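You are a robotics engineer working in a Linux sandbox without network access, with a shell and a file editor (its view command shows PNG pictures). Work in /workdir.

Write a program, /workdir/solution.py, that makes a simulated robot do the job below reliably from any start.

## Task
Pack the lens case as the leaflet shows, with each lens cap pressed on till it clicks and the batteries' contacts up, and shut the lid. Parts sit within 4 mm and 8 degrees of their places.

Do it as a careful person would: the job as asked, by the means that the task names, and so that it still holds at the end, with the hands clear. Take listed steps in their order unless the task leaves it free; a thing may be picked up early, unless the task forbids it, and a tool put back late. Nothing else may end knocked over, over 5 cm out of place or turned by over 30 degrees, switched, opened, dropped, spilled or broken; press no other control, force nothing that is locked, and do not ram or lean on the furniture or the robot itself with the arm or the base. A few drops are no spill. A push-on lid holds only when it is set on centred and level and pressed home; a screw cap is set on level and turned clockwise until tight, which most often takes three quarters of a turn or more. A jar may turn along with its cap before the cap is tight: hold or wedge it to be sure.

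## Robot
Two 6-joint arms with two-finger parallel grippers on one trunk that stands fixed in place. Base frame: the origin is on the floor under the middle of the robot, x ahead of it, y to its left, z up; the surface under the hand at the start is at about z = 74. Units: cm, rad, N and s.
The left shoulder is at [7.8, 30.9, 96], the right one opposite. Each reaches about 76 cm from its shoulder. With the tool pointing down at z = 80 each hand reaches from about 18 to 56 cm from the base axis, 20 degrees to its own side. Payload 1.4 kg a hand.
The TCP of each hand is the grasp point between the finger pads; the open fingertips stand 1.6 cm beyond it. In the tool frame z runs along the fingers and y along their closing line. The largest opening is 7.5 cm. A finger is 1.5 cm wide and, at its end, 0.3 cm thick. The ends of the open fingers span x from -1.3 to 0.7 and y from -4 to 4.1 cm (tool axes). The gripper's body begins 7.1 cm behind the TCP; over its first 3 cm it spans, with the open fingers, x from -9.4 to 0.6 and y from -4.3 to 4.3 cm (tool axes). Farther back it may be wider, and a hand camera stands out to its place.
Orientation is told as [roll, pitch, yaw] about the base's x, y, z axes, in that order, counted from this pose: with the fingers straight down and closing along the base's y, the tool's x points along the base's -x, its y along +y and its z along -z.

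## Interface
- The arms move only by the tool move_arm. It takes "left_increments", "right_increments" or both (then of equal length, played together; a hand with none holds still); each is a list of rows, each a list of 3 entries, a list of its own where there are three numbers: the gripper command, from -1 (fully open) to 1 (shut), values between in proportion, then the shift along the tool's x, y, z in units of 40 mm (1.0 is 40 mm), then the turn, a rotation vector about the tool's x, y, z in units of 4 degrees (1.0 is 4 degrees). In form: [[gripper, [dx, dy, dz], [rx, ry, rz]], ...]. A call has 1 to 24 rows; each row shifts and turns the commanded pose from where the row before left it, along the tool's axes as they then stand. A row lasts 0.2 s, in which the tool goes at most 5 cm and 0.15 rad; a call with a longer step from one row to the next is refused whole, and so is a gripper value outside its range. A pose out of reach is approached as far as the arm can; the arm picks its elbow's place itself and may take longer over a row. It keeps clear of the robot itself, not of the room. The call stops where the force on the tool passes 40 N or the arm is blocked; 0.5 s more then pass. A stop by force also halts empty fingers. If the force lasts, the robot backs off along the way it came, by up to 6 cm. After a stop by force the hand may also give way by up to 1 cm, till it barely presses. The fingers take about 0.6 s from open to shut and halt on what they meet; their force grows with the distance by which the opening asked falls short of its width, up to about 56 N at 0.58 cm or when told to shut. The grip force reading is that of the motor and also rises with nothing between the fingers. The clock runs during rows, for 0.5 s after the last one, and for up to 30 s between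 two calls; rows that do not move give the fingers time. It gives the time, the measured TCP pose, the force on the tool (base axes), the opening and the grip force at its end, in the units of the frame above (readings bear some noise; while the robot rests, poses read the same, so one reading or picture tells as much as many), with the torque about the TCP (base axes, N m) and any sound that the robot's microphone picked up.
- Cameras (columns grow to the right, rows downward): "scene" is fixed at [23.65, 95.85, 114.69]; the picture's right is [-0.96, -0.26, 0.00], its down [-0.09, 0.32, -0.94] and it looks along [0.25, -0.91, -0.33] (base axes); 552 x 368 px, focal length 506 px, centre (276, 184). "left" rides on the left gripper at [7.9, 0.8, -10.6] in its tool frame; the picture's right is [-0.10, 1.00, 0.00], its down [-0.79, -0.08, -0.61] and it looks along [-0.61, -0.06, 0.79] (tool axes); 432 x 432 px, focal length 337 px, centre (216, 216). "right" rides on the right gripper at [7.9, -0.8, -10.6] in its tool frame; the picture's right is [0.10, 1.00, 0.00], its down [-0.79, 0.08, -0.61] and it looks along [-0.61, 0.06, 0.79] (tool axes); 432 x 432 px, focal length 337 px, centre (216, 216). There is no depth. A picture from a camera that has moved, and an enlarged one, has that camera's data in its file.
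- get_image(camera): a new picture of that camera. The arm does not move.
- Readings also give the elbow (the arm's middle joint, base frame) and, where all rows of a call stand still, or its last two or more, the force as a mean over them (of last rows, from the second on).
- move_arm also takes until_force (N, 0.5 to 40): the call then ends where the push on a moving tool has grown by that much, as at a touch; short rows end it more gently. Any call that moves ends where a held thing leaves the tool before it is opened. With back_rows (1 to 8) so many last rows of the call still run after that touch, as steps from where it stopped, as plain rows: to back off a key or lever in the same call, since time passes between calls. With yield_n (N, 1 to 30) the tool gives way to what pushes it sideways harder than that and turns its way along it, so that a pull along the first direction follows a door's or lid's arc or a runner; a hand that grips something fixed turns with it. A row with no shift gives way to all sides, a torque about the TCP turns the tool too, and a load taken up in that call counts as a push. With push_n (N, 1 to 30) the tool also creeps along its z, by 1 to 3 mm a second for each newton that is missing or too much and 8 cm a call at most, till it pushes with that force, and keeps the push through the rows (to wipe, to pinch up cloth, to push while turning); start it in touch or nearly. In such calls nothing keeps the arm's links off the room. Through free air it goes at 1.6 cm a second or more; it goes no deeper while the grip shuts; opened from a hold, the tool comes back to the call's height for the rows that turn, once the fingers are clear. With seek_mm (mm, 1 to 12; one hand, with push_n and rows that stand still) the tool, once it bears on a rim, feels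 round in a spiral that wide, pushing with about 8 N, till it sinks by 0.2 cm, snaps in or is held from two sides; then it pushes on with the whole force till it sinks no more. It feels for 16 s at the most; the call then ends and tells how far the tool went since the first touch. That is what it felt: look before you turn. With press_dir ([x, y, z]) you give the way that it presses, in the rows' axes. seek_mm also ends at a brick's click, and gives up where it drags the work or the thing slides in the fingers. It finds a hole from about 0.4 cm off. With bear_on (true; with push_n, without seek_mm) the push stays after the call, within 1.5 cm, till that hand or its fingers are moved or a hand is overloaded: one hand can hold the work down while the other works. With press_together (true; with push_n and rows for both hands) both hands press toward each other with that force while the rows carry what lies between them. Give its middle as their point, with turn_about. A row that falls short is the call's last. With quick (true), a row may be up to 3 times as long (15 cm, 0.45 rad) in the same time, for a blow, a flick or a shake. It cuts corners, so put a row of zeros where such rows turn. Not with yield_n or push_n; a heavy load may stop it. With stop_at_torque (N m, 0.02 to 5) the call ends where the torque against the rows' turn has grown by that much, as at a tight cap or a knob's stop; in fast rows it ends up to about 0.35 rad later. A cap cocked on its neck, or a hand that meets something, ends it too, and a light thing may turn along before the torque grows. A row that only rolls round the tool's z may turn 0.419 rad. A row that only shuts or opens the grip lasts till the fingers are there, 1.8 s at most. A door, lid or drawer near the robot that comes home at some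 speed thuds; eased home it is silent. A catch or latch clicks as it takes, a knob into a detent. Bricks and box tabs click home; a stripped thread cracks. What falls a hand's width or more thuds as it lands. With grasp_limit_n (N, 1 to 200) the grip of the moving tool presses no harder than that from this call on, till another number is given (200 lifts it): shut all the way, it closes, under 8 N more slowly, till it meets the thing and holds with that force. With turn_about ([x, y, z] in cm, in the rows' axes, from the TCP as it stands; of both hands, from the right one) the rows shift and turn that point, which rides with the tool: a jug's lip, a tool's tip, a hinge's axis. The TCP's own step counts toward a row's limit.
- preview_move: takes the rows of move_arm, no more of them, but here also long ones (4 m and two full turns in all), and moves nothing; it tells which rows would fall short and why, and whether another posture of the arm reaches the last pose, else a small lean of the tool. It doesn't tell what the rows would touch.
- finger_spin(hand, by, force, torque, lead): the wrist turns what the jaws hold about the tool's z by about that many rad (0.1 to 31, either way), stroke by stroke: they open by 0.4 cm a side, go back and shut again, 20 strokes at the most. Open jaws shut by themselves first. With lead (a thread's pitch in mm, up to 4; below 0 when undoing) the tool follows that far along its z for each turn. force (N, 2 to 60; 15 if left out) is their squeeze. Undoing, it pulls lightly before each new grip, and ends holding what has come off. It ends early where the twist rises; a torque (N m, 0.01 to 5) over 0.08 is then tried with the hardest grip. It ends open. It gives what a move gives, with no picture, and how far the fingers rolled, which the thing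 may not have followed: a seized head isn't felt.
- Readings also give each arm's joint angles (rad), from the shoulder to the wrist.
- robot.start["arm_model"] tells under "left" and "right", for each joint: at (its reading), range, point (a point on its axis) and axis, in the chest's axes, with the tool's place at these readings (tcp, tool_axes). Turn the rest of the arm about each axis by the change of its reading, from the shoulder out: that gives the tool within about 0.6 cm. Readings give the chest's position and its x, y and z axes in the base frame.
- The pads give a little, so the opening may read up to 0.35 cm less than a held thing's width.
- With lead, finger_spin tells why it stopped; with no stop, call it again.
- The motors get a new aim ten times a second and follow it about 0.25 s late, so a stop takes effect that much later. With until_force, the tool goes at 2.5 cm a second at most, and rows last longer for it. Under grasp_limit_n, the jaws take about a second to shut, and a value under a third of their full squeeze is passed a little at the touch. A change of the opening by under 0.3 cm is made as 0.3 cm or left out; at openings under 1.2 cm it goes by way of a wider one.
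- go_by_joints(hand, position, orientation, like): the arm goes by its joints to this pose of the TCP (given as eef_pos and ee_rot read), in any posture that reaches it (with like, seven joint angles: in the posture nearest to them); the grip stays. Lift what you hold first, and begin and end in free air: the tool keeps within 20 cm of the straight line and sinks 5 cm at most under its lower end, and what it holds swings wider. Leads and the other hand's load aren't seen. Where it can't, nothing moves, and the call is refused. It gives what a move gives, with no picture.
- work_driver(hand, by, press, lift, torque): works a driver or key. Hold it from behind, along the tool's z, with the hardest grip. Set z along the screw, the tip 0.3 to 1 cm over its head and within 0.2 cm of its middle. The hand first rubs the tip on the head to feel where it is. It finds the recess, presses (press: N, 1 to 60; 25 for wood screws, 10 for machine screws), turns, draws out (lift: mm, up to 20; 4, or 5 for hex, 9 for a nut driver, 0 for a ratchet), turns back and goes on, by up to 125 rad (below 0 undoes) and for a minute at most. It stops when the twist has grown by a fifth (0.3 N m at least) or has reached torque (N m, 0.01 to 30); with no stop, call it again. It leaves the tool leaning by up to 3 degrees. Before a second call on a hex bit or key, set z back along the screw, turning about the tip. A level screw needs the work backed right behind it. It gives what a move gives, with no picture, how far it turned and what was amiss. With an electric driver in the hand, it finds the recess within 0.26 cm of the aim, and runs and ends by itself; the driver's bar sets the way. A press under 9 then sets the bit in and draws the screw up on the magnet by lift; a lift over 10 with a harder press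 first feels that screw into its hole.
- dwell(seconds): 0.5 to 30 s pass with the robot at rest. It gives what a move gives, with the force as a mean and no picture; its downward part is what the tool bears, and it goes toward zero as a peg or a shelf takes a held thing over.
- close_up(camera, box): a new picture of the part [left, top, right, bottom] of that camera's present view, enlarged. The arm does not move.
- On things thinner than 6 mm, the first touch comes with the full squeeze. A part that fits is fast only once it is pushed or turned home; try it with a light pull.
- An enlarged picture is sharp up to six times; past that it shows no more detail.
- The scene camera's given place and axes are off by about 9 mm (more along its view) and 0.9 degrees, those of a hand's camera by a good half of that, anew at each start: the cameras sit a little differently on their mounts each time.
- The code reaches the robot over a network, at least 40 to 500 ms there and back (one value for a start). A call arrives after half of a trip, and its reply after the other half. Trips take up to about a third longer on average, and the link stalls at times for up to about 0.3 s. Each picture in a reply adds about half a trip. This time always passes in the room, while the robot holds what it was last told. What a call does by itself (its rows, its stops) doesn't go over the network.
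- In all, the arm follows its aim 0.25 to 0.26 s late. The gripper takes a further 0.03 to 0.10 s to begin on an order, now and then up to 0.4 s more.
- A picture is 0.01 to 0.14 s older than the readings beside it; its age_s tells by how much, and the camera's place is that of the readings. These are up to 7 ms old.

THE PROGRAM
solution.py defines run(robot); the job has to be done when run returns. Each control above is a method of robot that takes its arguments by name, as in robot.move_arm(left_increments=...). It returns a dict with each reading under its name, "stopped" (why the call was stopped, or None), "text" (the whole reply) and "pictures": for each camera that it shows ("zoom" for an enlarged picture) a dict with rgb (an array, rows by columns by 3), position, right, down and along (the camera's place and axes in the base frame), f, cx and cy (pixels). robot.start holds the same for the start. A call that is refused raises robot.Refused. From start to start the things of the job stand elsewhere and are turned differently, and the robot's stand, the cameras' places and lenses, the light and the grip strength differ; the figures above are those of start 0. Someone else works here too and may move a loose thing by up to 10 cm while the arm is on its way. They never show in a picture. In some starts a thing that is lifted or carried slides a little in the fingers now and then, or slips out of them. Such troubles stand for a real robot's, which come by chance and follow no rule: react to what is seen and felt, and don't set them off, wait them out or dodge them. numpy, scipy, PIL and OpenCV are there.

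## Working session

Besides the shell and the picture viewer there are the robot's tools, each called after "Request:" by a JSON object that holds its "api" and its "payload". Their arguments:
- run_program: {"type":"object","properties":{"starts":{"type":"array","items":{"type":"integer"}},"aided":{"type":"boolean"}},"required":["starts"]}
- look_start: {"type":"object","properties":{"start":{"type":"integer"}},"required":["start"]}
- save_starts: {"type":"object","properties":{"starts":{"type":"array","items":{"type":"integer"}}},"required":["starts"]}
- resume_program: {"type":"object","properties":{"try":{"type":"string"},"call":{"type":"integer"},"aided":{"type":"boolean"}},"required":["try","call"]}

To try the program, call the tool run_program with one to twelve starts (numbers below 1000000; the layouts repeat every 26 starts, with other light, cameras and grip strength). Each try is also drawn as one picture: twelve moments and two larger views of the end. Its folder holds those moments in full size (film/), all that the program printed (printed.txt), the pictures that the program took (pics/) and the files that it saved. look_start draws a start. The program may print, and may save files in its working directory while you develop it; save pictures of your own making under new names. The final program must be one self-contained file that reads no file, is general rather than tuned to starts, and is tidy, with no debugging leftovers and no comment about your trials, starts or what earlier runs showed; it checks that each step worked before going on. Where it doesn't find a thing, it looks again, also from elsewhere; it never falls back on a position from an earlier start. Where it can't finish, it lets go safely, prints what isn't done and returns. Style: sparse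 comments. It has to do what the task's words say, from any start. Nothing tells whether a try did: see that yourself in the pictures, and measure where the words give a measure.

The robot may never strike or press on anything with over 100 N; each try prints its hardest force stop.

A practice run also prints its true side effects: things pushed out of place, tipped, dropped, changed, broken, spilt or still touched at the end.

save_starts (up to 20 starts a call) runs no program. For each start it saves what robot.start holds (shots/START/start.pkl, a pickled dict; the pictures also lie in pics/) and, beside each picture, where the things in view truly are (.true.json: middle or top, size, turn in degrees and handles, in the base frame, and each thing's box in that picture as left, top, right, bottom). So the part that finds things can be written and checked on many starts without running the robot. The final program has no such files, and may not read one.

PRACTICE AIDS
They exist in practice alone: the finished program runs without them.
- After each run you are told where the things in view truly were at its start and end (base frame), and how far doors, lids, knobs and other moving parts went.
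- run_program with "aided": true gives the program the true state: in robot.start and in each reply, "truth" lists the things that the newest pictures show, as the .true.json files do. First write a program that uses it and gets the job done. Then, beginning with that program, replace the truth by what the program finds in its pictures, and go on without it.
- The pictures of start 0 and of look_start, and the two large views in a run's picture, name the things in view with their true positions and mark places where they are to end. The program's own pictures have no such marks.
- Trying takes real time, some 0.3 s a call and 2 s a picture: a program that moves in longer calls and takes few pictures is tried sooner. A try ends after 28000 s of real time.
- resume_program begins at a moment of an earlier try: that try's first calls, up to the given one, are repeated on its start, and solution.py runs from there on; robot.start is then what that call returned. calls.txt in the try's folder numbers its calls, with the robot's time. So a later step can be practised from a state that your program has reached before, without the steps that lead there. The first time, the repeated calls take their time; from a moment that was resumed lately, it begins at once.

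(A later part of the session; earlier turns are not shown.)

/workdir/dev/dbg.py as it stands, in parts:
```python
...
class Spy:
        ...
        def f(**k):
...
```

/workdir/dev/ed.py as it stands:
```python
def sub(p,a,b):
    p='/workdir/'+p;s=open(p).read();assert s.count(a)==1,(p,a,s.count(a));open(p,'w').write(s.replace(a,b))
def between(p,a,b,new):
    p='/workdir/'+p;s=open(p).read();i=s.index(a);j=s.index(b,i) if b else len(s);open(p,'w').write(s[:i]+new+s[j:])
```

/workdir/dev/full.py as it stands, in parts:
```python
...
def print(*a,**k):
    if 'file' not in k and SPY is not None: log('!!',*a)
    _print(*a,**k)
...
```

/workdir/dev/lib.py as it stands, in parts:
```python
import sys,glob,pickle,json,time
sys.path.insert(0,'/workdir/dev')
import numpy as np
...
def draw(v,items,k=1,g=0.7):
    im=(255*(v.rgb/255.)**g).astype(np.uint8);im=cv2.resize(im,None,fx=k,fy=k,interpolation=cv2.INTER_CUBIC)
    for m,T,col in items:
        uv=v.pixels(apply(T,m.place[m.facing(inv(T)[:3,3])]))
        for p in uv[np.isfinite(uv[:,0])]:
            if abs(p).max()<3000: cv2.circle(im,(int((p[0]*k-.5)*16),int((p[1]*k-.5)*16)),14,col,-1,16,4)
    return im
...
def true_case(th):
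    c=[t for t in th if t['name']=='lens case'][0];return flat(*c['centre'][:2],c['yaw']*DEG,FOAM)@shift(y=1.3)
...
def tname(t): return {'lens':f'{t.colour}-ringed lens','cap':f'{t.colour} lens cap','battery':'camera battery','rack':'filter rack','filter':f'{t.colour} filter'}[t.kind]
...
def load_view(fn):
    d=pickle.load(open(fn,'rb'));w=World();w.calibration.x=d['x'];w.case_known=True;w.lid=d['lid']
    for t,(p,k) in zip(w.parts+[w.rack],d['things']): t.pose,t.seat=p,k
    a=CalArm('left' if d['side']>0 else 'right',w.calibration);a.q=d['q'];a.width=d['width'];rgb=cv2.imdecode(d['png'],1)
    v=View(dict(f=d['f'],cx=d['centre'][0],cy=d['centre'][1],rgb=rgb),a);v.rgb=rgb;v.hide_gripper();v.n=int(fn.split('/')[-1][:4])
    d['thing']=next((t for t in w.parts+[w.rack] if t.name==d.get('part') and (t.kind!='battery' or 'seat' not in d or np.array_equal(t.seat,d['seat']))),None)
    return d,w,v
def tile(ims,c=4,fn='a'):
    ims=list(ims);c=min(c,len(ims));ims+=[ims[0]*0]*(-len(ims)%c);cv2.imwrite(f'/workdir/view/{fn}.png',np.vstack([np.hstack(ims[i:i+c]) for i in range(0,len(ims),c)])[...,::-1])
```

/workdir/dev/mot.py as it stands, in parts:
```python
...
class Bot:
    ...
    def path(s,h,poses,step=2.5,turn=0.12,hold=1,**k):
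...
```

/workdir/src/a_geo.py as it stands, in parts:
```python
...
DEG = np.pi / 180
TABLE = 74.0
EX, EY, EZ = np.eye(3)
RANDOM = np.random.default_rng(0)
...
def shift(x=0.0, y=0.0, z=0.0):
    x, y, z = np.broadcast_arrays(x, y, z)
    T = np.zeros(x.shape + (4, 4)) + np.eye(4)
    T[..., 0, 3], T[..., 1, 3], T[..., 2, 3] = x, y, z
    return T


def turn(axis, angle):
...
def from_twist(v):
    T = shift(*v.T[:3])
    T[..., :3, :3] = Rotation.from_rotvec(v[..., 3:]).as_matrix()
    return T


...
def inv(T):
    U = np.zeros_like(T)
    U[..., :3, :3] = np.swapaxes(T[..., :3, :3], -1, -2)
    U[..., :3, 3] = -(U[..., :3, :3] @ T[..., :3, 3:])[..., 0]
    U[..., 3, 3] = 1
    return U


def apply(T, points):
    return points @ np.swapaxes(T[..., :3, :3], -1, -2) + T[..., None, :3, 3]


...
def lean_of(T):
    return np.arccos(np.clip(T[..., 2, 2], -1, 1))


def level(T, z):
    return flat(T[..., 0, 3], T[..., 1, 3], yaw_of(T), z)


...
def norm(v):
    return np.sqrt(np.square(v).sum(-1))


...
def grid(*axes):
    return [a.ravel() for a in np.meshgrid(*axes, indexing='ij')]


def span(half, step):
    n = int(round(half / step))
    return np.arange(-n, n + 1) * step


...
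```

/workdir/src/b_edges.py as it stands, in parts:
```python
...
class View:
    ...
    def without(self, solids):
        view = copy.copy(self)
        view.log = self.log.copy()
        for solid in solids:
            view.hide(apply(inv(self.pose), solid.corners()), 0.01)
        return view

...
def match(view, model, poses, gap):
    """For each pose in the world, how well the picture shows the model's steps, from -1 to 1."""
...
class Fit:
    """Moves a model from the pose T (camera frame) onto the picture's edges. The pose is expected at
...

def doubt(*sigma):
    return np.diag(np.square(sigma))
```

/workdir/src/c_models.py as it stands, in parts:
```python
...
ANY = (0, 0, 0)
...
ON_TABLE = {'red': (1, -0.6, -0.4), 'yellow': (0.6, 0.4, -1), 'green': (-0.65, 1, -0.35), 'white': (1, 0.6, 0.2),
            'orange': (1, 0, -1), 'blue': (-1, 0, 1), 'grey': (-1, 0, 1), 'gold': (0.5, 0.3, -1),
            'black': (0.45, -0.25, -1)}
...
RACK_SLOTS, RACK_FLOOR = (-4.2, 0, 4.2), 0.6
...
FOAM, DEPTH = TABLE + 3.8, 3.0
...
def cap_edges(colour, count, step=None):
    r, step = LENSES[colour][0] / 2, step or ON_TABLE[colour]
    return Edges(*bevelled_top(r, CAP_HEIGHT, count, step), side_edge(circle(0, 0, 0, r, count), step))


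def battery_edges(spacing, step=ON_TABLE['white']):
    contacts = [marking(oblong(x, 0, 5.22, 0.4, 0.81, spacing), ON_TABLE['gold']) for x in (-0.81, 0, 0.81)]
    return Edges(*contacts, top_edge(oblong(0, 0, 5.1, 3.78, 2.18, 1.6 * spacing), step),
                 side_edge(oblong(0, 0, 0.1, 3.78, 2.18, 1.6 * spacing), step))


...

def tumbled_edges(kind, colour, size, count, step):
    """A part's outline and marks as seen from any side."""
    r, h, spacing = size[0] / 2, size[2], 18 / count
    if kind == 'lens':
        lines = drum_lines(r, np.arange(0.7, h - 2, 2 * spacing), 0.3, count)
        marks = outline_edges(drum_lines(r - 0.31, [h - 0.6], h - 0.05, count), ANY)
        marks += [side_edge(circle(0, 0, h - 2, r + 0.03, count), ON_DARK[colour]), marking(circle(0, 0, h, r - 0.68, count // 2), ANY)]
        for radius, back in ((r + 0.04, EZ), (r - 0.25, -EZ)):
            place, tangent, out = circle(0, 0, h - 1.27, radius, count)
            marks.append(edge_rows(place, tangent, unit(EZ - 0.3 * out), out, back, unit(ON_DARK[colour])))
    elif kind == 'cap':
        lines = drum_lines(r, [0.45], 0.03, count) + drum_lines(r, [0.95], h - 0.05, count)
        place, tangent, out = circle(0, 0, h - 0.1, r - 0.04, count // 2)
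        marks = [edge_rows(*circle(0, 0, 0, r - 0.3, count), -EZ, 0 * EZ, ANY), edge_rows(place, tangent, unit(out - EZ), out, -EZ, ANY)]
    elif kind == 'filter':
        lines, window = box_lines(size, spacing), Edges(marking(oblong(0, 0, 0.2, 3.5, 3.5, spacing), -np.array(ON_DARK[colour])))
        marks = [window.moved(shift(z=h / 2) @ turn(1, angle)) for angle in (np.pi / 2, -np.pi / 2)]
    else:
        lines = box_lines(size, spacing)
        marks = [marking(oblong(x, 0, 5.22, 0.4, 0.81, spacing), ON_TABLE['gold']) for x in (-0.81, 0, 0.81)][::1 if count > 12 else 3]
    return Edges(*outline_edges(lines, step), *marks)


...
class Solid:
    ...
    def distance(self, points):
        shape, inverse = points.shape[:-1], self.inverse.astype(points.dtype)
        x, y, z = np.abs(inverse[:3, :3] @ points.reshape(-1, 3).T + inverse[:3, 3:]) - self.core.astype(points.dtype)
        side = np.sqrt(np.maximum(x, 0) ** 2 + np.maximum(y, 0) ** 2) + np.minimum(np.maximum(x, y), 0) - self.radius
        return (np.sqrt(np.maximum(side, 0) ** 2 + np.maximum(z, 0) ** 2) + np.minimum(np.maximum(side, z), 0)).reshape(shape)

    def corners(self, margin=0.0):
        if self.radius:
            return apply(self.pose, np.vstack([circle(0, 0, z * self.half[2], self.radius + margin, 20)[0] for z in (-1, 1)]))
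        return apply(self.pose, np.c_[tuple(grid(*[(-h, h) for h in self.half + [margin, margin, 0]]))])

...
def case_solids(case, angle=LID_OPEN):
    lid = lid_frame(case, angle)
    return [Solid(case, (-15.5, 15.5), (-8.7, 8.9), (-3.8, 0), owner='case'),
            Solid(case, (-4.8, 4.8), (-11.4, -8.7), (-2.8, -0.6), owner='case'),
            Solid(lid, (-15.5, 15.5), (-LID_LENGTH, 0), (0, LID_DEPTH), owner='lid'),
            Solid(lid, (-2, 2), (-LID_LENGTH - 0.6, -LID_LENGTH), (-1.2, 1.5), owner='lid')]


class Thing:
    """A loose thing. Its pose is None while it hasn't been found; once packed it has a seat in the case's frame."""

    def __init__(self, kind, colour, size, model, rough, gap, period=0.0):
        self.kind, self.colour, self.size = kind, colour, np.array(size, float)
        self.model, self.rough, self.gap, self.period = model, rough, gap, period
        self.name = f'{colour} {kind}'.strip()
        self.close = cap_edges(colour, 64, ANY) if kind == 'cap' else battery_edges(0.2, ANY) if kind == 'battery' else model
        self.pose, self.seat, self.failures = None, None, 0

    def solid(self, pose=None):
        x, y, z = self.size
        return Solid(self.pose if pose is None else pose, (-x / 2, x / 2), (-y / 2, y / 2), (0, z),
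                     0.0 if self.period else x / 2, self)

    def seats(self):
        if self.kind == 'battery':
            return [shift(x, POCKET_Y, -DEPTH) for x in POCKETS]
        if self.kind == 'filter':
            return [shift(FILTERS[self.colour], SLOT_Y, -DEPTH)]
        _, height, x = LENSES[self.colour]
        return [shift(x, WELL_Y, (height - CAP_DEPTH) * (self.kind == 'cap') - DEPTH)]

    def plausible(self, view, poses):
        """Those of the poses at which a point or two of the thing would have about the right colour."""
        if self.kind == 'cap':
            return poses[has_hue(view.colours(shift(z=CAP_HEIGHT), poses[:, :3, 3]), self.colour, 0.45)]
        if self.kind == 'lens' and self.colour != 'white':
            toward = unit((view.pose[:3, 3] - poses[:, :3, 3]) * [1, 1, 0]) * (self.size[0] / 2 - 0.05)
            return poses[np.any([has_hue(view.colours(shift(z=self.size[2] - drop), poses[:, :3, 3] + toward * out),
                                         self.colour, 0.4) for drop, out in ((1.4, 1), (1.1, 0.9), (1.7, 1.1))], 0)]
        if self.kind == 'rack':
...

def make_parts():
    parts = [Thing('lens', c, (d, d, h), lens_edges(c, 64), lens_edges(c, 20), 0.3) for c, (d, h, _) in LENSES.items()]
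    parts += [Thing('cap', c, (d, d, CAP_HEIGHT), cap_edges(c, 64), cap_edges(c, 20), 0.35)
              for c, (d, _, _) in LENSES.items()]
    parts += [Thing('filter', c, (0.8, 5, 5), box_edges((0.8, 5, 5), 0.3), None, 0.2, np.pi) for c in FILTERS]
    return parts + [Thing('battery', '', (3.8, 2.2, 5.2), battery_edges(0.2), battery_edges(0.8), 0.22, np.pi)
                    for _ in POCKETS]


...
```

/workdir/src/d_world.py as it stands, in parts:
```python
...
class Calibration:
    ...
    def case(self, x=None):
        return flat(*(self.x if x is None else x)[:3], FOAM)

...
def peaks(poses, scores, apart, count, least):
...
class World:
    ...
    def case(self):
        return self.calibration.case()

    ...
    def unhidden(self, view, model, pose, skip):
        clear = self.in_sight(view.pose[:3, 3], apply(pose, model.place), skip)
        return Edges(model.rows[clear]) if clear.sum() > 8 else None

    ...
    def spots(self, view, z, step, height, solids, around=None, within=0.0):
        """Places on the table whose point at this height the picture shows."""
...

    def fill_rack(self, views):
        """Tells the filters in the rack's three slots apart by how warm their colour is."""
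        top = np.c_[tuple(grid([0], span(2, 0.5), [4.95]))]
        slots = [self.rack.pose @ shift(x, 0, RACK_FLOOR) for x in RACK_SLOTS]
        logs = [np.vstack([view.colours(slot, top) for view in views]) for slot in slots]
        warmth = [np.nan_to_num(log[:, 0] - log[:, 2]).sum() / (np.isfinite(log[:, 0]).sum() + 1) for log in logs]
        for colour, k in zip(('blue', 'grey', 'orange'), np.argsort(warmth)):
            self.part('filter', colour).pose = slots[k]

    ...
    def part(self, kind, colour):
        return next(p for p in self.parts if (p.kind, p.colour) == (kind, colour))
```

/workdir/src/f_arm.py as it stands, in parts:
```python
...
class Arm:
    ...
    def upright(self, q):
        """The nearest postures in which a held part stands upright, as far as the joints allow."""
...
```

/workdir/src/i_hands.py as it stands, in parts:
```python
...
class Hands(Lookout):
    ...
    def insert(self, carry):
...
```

```bash
cd /workdir; cat > /tmp/e.py <<'EOF'
import sys;sys.path.insert(0,'/workdir/dev')
from ed import *
sub('src/a_geo.py',"def level(T, z):",'''def is_square(T):
    """Whether one of the pose's axes is upright."""
    return np.abs(T[..., 2, :3]).max(-1) > 0.9995


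def level(T, z):''')
sub('src/b_edges.py','''def doubt(*sigma):
    return np.diag(np.square(sigma))''','''def doubt(*sigma):
    return np.diag(np.square(sigma))


def outer_doubt(T, *sigma):
    """The same for a model at the pose T, given along and about the outer frame's axes."""
    R = np.kron(np.eye(2), T[:3, :3])
    return R.T @ doubt(*sigma) @ R


def climb(view, model, poses, middle, steps):
    """Moves each pose to the best of random ones near it, by steps (cm, rad) that shrink. Square poses stay square."""
    for move, swing in steps:
        twists = RANDOM.normal(size=(80, 6)) * np.repeat([move, swing], 3) * np.linspace(0, 1.5, 80)[:, None]
        changes = np.where(is_square(poses)[:, None, None, None], from_twist(twists * [1, 1, 1, 0, 0, 1]), from_twist(twists))
        pivots = shift(*(poses @ middle)[:, :3, 3].T)[:, None]
        trials = pivots @ changes @ inv(pivots) @ poses[:, None]
        scores = match(view, model, trials.reshape(-1, 4, 4), 0.8 * move).reshape(len(poses), -1)
        poses = trials[np.arange(len(poses)), scores.argmax(1)]
    return poses, scores.max(1)''')
sub('src/c_models.py',"""def tumbled_edges(kind, colour, size, count, step):
    \"\"\"A part's outline and marks as seen from any side.\"\"\"
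    r, h, spacing = size[0] / 2, size[2], 18 / count
""","""def tumbled_edges(kind, colour, size, count, step=None):
    \"\"\"A part's outline and marks as seen from any side.\"\"\"
    r, h, spacing = size[0] / 2, size[2], 18 / count
    step = step or ON_TABLE['black' if kind == 'lens' else 'white' if colour in ('', 'grey') else colour]
""")
between('src/c_models.py',"class Thing:","    def solid(self","""class Thing:
    \"\"\"A loose thing. Its pose is None while it hasn't been found; once packed it has a seat in the case's frame.
    A part that may not be standing upright on the table or in the rack counts as tumbled.\"\"\"

    def __init__(self, kind, colour, size, model, rough, gap, period=0.0):
        self.kind, self.colour, self.size = kind, colour, np.array(size, float)
        self.model, self.rough, self.gap, self.period = model, rough, gap, period
        self.name, self.middle = f'{colour} {kind}'.strip(), shift(z=size[2] / 2)
        self.close = cap_edges(colour, 64, ANY) if kind == 'cap' else battery_edges(0.2, ANY) if kind == 'battery' else model
        self.pose, self.seat, self.last_place, self.tumbled, self.failures = None, None, None, False, 0

    def any_side(self, count, step=None):
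        return tumbled_edges(self.kind, self.colour, self.size, count, step)

    def attitudes(self):
        \"\"\"Poses of all kinds about the origin as the middle.\"\"\"
        yaw, lean, spin = grid(np.arange(0, 360, 15), np.arange(0, 181, 22.5), np.arange(0, 180 if self.period else 1, 30))
        distinct = (lean % 180 > 0) | (spin == 0) & (yaw < 180 * bool(self.period) + 1)
        return (turn(2, yaw * DEG) @ turn(1, lean * DEG) @ turn(2, spin * DEG) @ inv(self.middle))[distinct]

    def lowest(self, poses):
        return apply(poses, self.solid(shift()).corners())[..., 2].min(-1)

""")
sub('src/d_world.py',"    def fill_rack(self, views):",'''    def floor(self, points):
        return np.where(case_solids(self.case)[0].distance(points * [1, 1, 0] + (FOAM - 1) * EZ) < 0, FOAM - 0.15, TABLE)

    def without_others(self, view, part):
        return view.without([s for s in self.solids((part,)) if s.owner in self.parts])

    def tumbled_scores(self, view, part, middles):
        """For each place of the part's middle and each attitude, how well the picture shows it so."""
        model, attitudes = part.any_side(12), part.attitudes()
        chunks = [shift(*chunk.T)[:, None] @ attitudes for chunk in np.array_split(middles, len(middles) // 40 + 1)]
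        return np.vstack([match(view, model, poses.reshape(-1, 4, 4), 0.4).reshape(poses.shape[:2]) for poses in chunks])

    def tumbled_poses(self, view, part, middle, within):
        """The likely poses of a part whose middle shows near this point, with their scores."""
        across = apply(view.pose, np.c_[tuple(grid(span(within, 0.35), span(within, 0.35), [0]))]) - view.pose[:3, 3]
        scores = self.tumbled_scores(view, part, middle + across)
        poses, chosen = shift(*(middle + across)[scores.argmax(0)].T) @ part.attitudes(), []
        # Poses in which the part could lie still on a level surface come first.
        for pose in poses[np.argsort(-scores.max(0) - 0.2 * is_square(poses))]:
            if len(chosen) < 36 and not any(is_square(pose) == is_square(other) and lean_of(inv(pose) @ other) < 0.4
                                            and (not part.period or abs(pose[:3, 0] @ other[:3, 0]) > 0.9) for other in chosen):
                chosen.append(pose)
        return climb(view, part.any_side(24), np.array(chosen), part.middle,
                     [(0.3, 0.12), (0.2, 0.08), (0.15, 0.06), (0.1, 0.04), (0.08, 0.03), (0.06, 0.02)])

    def tumbled_sightings(self, view, part, within):
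        """Poses near its last place in which this picture seems to show the part, the likeliest first."""
        view, solids = self.without_others(view, part), [s for s in self.solids() if isinstance(s.owner, str)]
        middles = np.vstack([self.spots(view, floor, 0.6, part.size.min() / 3 + 0.8, solids[floor > TABLE:], part.last_place, within)
                             for floor in (TABLE, FOAM - 0.15)])[:, :3, 3]
        middles = middles[middles[:, 2] == self.floor(middles)] + (part.size.min() / 3 + 0.8) * EZ
        if not len(middles):
            return []
        found = []
        for spot in peaks(shift(*middles.T), self.tumbled_scores(view, part, middles).max(1), 3, 4, 0.3):
            poses, scores = self.tumbled_poses(view, part, spot[:3, 3], 0.35)
            found.append((scores.max(), poses[scores.argmax()]))
        return [pose for score, pose in sorted(found, key=lambda f: -f[0]) if score > 0.35]

    def make_out(self, views, part):
        """Finds how the part lies from close pictures taken from different sides; says if they agree on it."""
        views = [self.without_others(view, part) for view in views]
        poses, total = self.tumbled_poses(views[0], part, (part.pose @ part.middle)[:3, 3], 2.1)
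        for view in views[1:]:
            poses, scores = climb(view, part.any_side(24), poses, part.middle,
                                  [(0.7, 0), (0.4, 0), (0.25, 0.01), (0.12, 0.01), (0.08, 0.01), (0.06, 0.01)])
            total += scores
        total = total / len(views)
        best = np.argmax(total + 0.05 * is_square(poses))
        if total[best] > 0.4:
            self.lay(part, poses[best])
        return total[best] > 0.4

    def lay(self, part, pose):
        """Takes a tumbled part to be at this pose, and to rest on the surface under it if it nearly does."""
        if part.kind == 'filter':
            pose = min(pose @ twins(part), key=lean_of)
        rack, middle = self.rack.pose, (pose @ part.middle)[:3, 3]
        racked = part.kind == 'filter' and rack is not None and self.rack.solid().distance(pose[:3, 3]) < 0
        floor = TABLE + RACK_FLOOR if racked else self.floor(middle)
        rests = (is_square(pose) or racked and lean_of(pose) < 0.12) and abs(part.lowest(pose) - floor) < 0.9
        part.pose = shift(z=rests * (floor - part.lowest(pose))) @ pose
        if rests and lean_of(pose) < 0.12 and floor < FOAM - 1:
            part.pose, part.tumbled = level(pose, floor), False

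    def refit_tumbled(self, view, part, within):
        view, model = self.without_others(view, part), part.any_side(48)
        model = self.unhidden(view, model, part.pose, (part, *self.parts)) or model
        poses, scores = climb(view, model, part.pose[None].repeat(6, 0), part.middle,
                              [(within / 2, 0.04), (0.3, 0.04), (0.15, 0.03), (0.1, 0.02)])
        pose, square = poses[scores.argmax()], is_square(part.pose)
        # The distance is taken more from what was known than from the size in the picture.
        ray = (pose @ part.middle)[:3, 3] - view.pose[:3, 3]
        pose = shift(*ray / ray[2] * (part.pose @ part.middle - pose @ part.middle)[2, 3]) @ pose
        fit = Fit(view, model, inv(view.pose) @ pose, (0.25, 0.15, 0.08),
                  outer_doubt(pose, 0.4, 0.4, *((0.15, 0.002, 0.002) if square else (0.3, 0.04, 0.04)), 0.06))
        return fit if fit.support > 0.55 and fit.count > 20 else None

    def seated(self, view, part, seat):
        """Whether the picture shows the part in this seat rather than raised out of it or not at all."""
        pose = self.case @ seat
        x, y, z = grid(span(0.4, 0.08), span(0.4, 0.08), np.arange(-0.2, DEPTH + 0.3, 0.1))
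        scores = match(view, self.unhidden(view, part.close, pose, (part,)) or part.close, pose @ shift(x, y, z), 0.08)
        return scores[z < 0.35].max() > max(0.5, scores.max() - 0.08)

    def fill_rack(self, views):''')
sub('src/c_models.py',"def make_parts():",'''def twins(part):
    """The turns of a part that leave it looking the same, but for those about its own z."""
    return part.middle @ turn(0, np.arange(4 if part.kind == 'filter' else 1) * np.pi / 2) @ inv(part.middle)


def make_parts():''')
EOF
python /tmp/e.py; cat > dev/t.py <<'EOF'
from lib import *
ims=[]
fs=sorted(glob.glob('/workdir/runs/033_start5/views/*fallen*'))+sorted(glob.glob('/workdir/runs/036_start17/views/*fallen*'))[::3]
for fa in fs:
    d,w,v=load_view(fa);p=d['thing'];t=max(d['known'][tname(p)],key=lambda x:x['tilt'])
    if not [x for x in d['truth'] if x['name']==tname(p)]: continue
    G=w.case@inv(true_case([x for l in d['known'].values() for x in l]));c=apply(G,np.array([t['centre']]))[0]
    if p.kind=='battery':
        p=[q for q in w.parts if q.kind=='battery' and q.pose is None][0]
        if 'at' not in d and v.n>280: t=min(d['known'][tname(p)],key=lambda x:x['tilt']);c=apply(G,np.array([t['centre']]))[0]
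    p.pose=None;p.last_place=c+[3,3,0];t0=time.time()
    if '033' in fa:
        for q in w.parts: 
            if q.pose is not None and q.pose[2,3]>74.65: q.pose=None
    P=w.tumbled_sightings(v,p,13);fine=p.any_side(48)
    print(v.n,p.name,'%.1fs'%(time.time()-t0),'tilt',t['tilt'],[(round(norm((T@p.middle)[:3,3]-c),1),round(lean_of(T)/DEG),round(match(v,fine,T[None],0.06)[0],2)) for T in P])
    ims.append(draw(v,[(fine,inv(v.pose)@T,(255,0,255) if k==0 else (0,255,255)) for k,T in enumerate(P)]))
tile([cv2.resize(i,(360,360),interpolation=cv2.INTER_AREA) for i in ims[:15]],5)
EOF
cd dev; python t.py | sed 's/np.float64//g'
```

```text
85 red lens 2.8s tilt 55 [((0.5), 53, (0.66)), ((9.6), 91, (0.46)), ((5.8), 113, (0.39))]
100 yellow lens 2.6s tilt 44 [((0.6), 45, (0.66)), ((6.4), 47, (0.68)), ((11.6), 117, (0.4))]
117 green lens 2.6s tilt 21 [((0.5), 22, (0.82)), ((7.2), 42, (0.61)), ((13.0), 45, (0.52)), ((11.9), 24, (0.41))]
134 white lens 3.9s tilt 180 [((0.7), 180, (0.61)), ((1.7), 50, (0.57)), ((3.2), 162, (0.43))]
136 white lens 3.5s tilt 180 [((2.2), 111, (0.38)), ((5.1), 14, (0.39))]
152 red cap 2.1s tilt 180 [((0.8), 180, (0.78)), ((6.7), 90, (0.52)), ((7.9), 148, (0.42))]
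169 yellow cap 1.6s tilt 137 [((1.1), 156, (0.67)), ((5.4), 148, (0.69))]
186 green cap 1.8s tilt 0 [((1.1), 10, (0.92)), ((5.7), 162, (0.51)), ((9.7), 108, (0.42))]
220 orange filter 5.5s tilt 0 [((1.4), 90, (0.68)), ((6.8), 112, (0.75)), ((5.3), 47, (0.56)), ((1.7), 104, (0.49))]
236 blue filter 4.0s tilt 90 [((0.4), 90, (0.91)), ((2.5), 127, (0.42))]
238 blue filter 4.2s tilt 90 [((0.4), 90, (0.96)), ((11.3), 153, (0.6))]
257 grey filter 5.1s tilt 83 [((0.3), 82, (0.97)), ((4.7), 25, (0.8)), ((6.2), 26, (0.68)), ((15.5), 150, (0.57))]
277 battery 5.2s tilt 39 [((1.1), 23, (0.99)), ((8.5), 112, (0.83)), ((13.7), 68, (0.74)), ((13.2), 97, (0.58))]
291 battery 5.0s tilt 0 [((9.7), 105, (0.7)), ((8.7), 77, (0.67)), ((13.4), 130, (0.57))]
293 battery 4.0s tilt 0 [((1.3), 74, (0.77)), ((12.8), 104, (0.6)), ((5.1), 105, (0.53)), ((10.2), 111, (0.42))]
82 red lens 2.7s tilt 0 [((0.6), 2, (0.82)), ((0.8), 0, (0.76))]
103 yellow lens 2.7s tilt 0 [((0.4), 0, (0.65)), ((3.3), 48, (0.56)), ((12.5), 126, (0.38))]
124 white lens 3.2s tilt 90 [((0.6), 90, (0.72)), ((9.9), 150, (0.3)), ((2.2), 119, (0.4)), ((2.4), 90, (0.36))]
146 red cap 2.2s tilt 0 [((0.9), 18, (0.99)), ((1.1), 132, (0.45))]
170 yellow cap 2.3s tilt 0 [((0.5), 0, (0.91)), ((11.1), 120, (0.49))]
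191 green cap 2.0s tilt 0 [((0.2), 0, (0.85)), ((3.7), 180, (0.54))]
212 white cap 2.1s tilt 0 [((0.4), 44, (0.93)), ((6.7), 56, (0.43)), ((4.0), 65, (0.44)), ((4.7), 107, (0.5))]
234 blue filter 7.0s tilt 90 [((0.9), 90, (0.78)), ((2.2), 119, (0.63)), ((4.6), 154, (0.29))]
255 grey filter 5.4s tilt 90 [((2.7), 132, (0.89)), ((8.7), 91, (0.78)), ((7.9), 144, (0.73)), ((11.5), 155, (0.55))]
280 battery 4.2s tilt 90 [((0.5), 90, (0.98)), ((3.3), 67, (0.45)), ((4.3), 93, (0.49)), ((8.8), 135, (0.42))]
```

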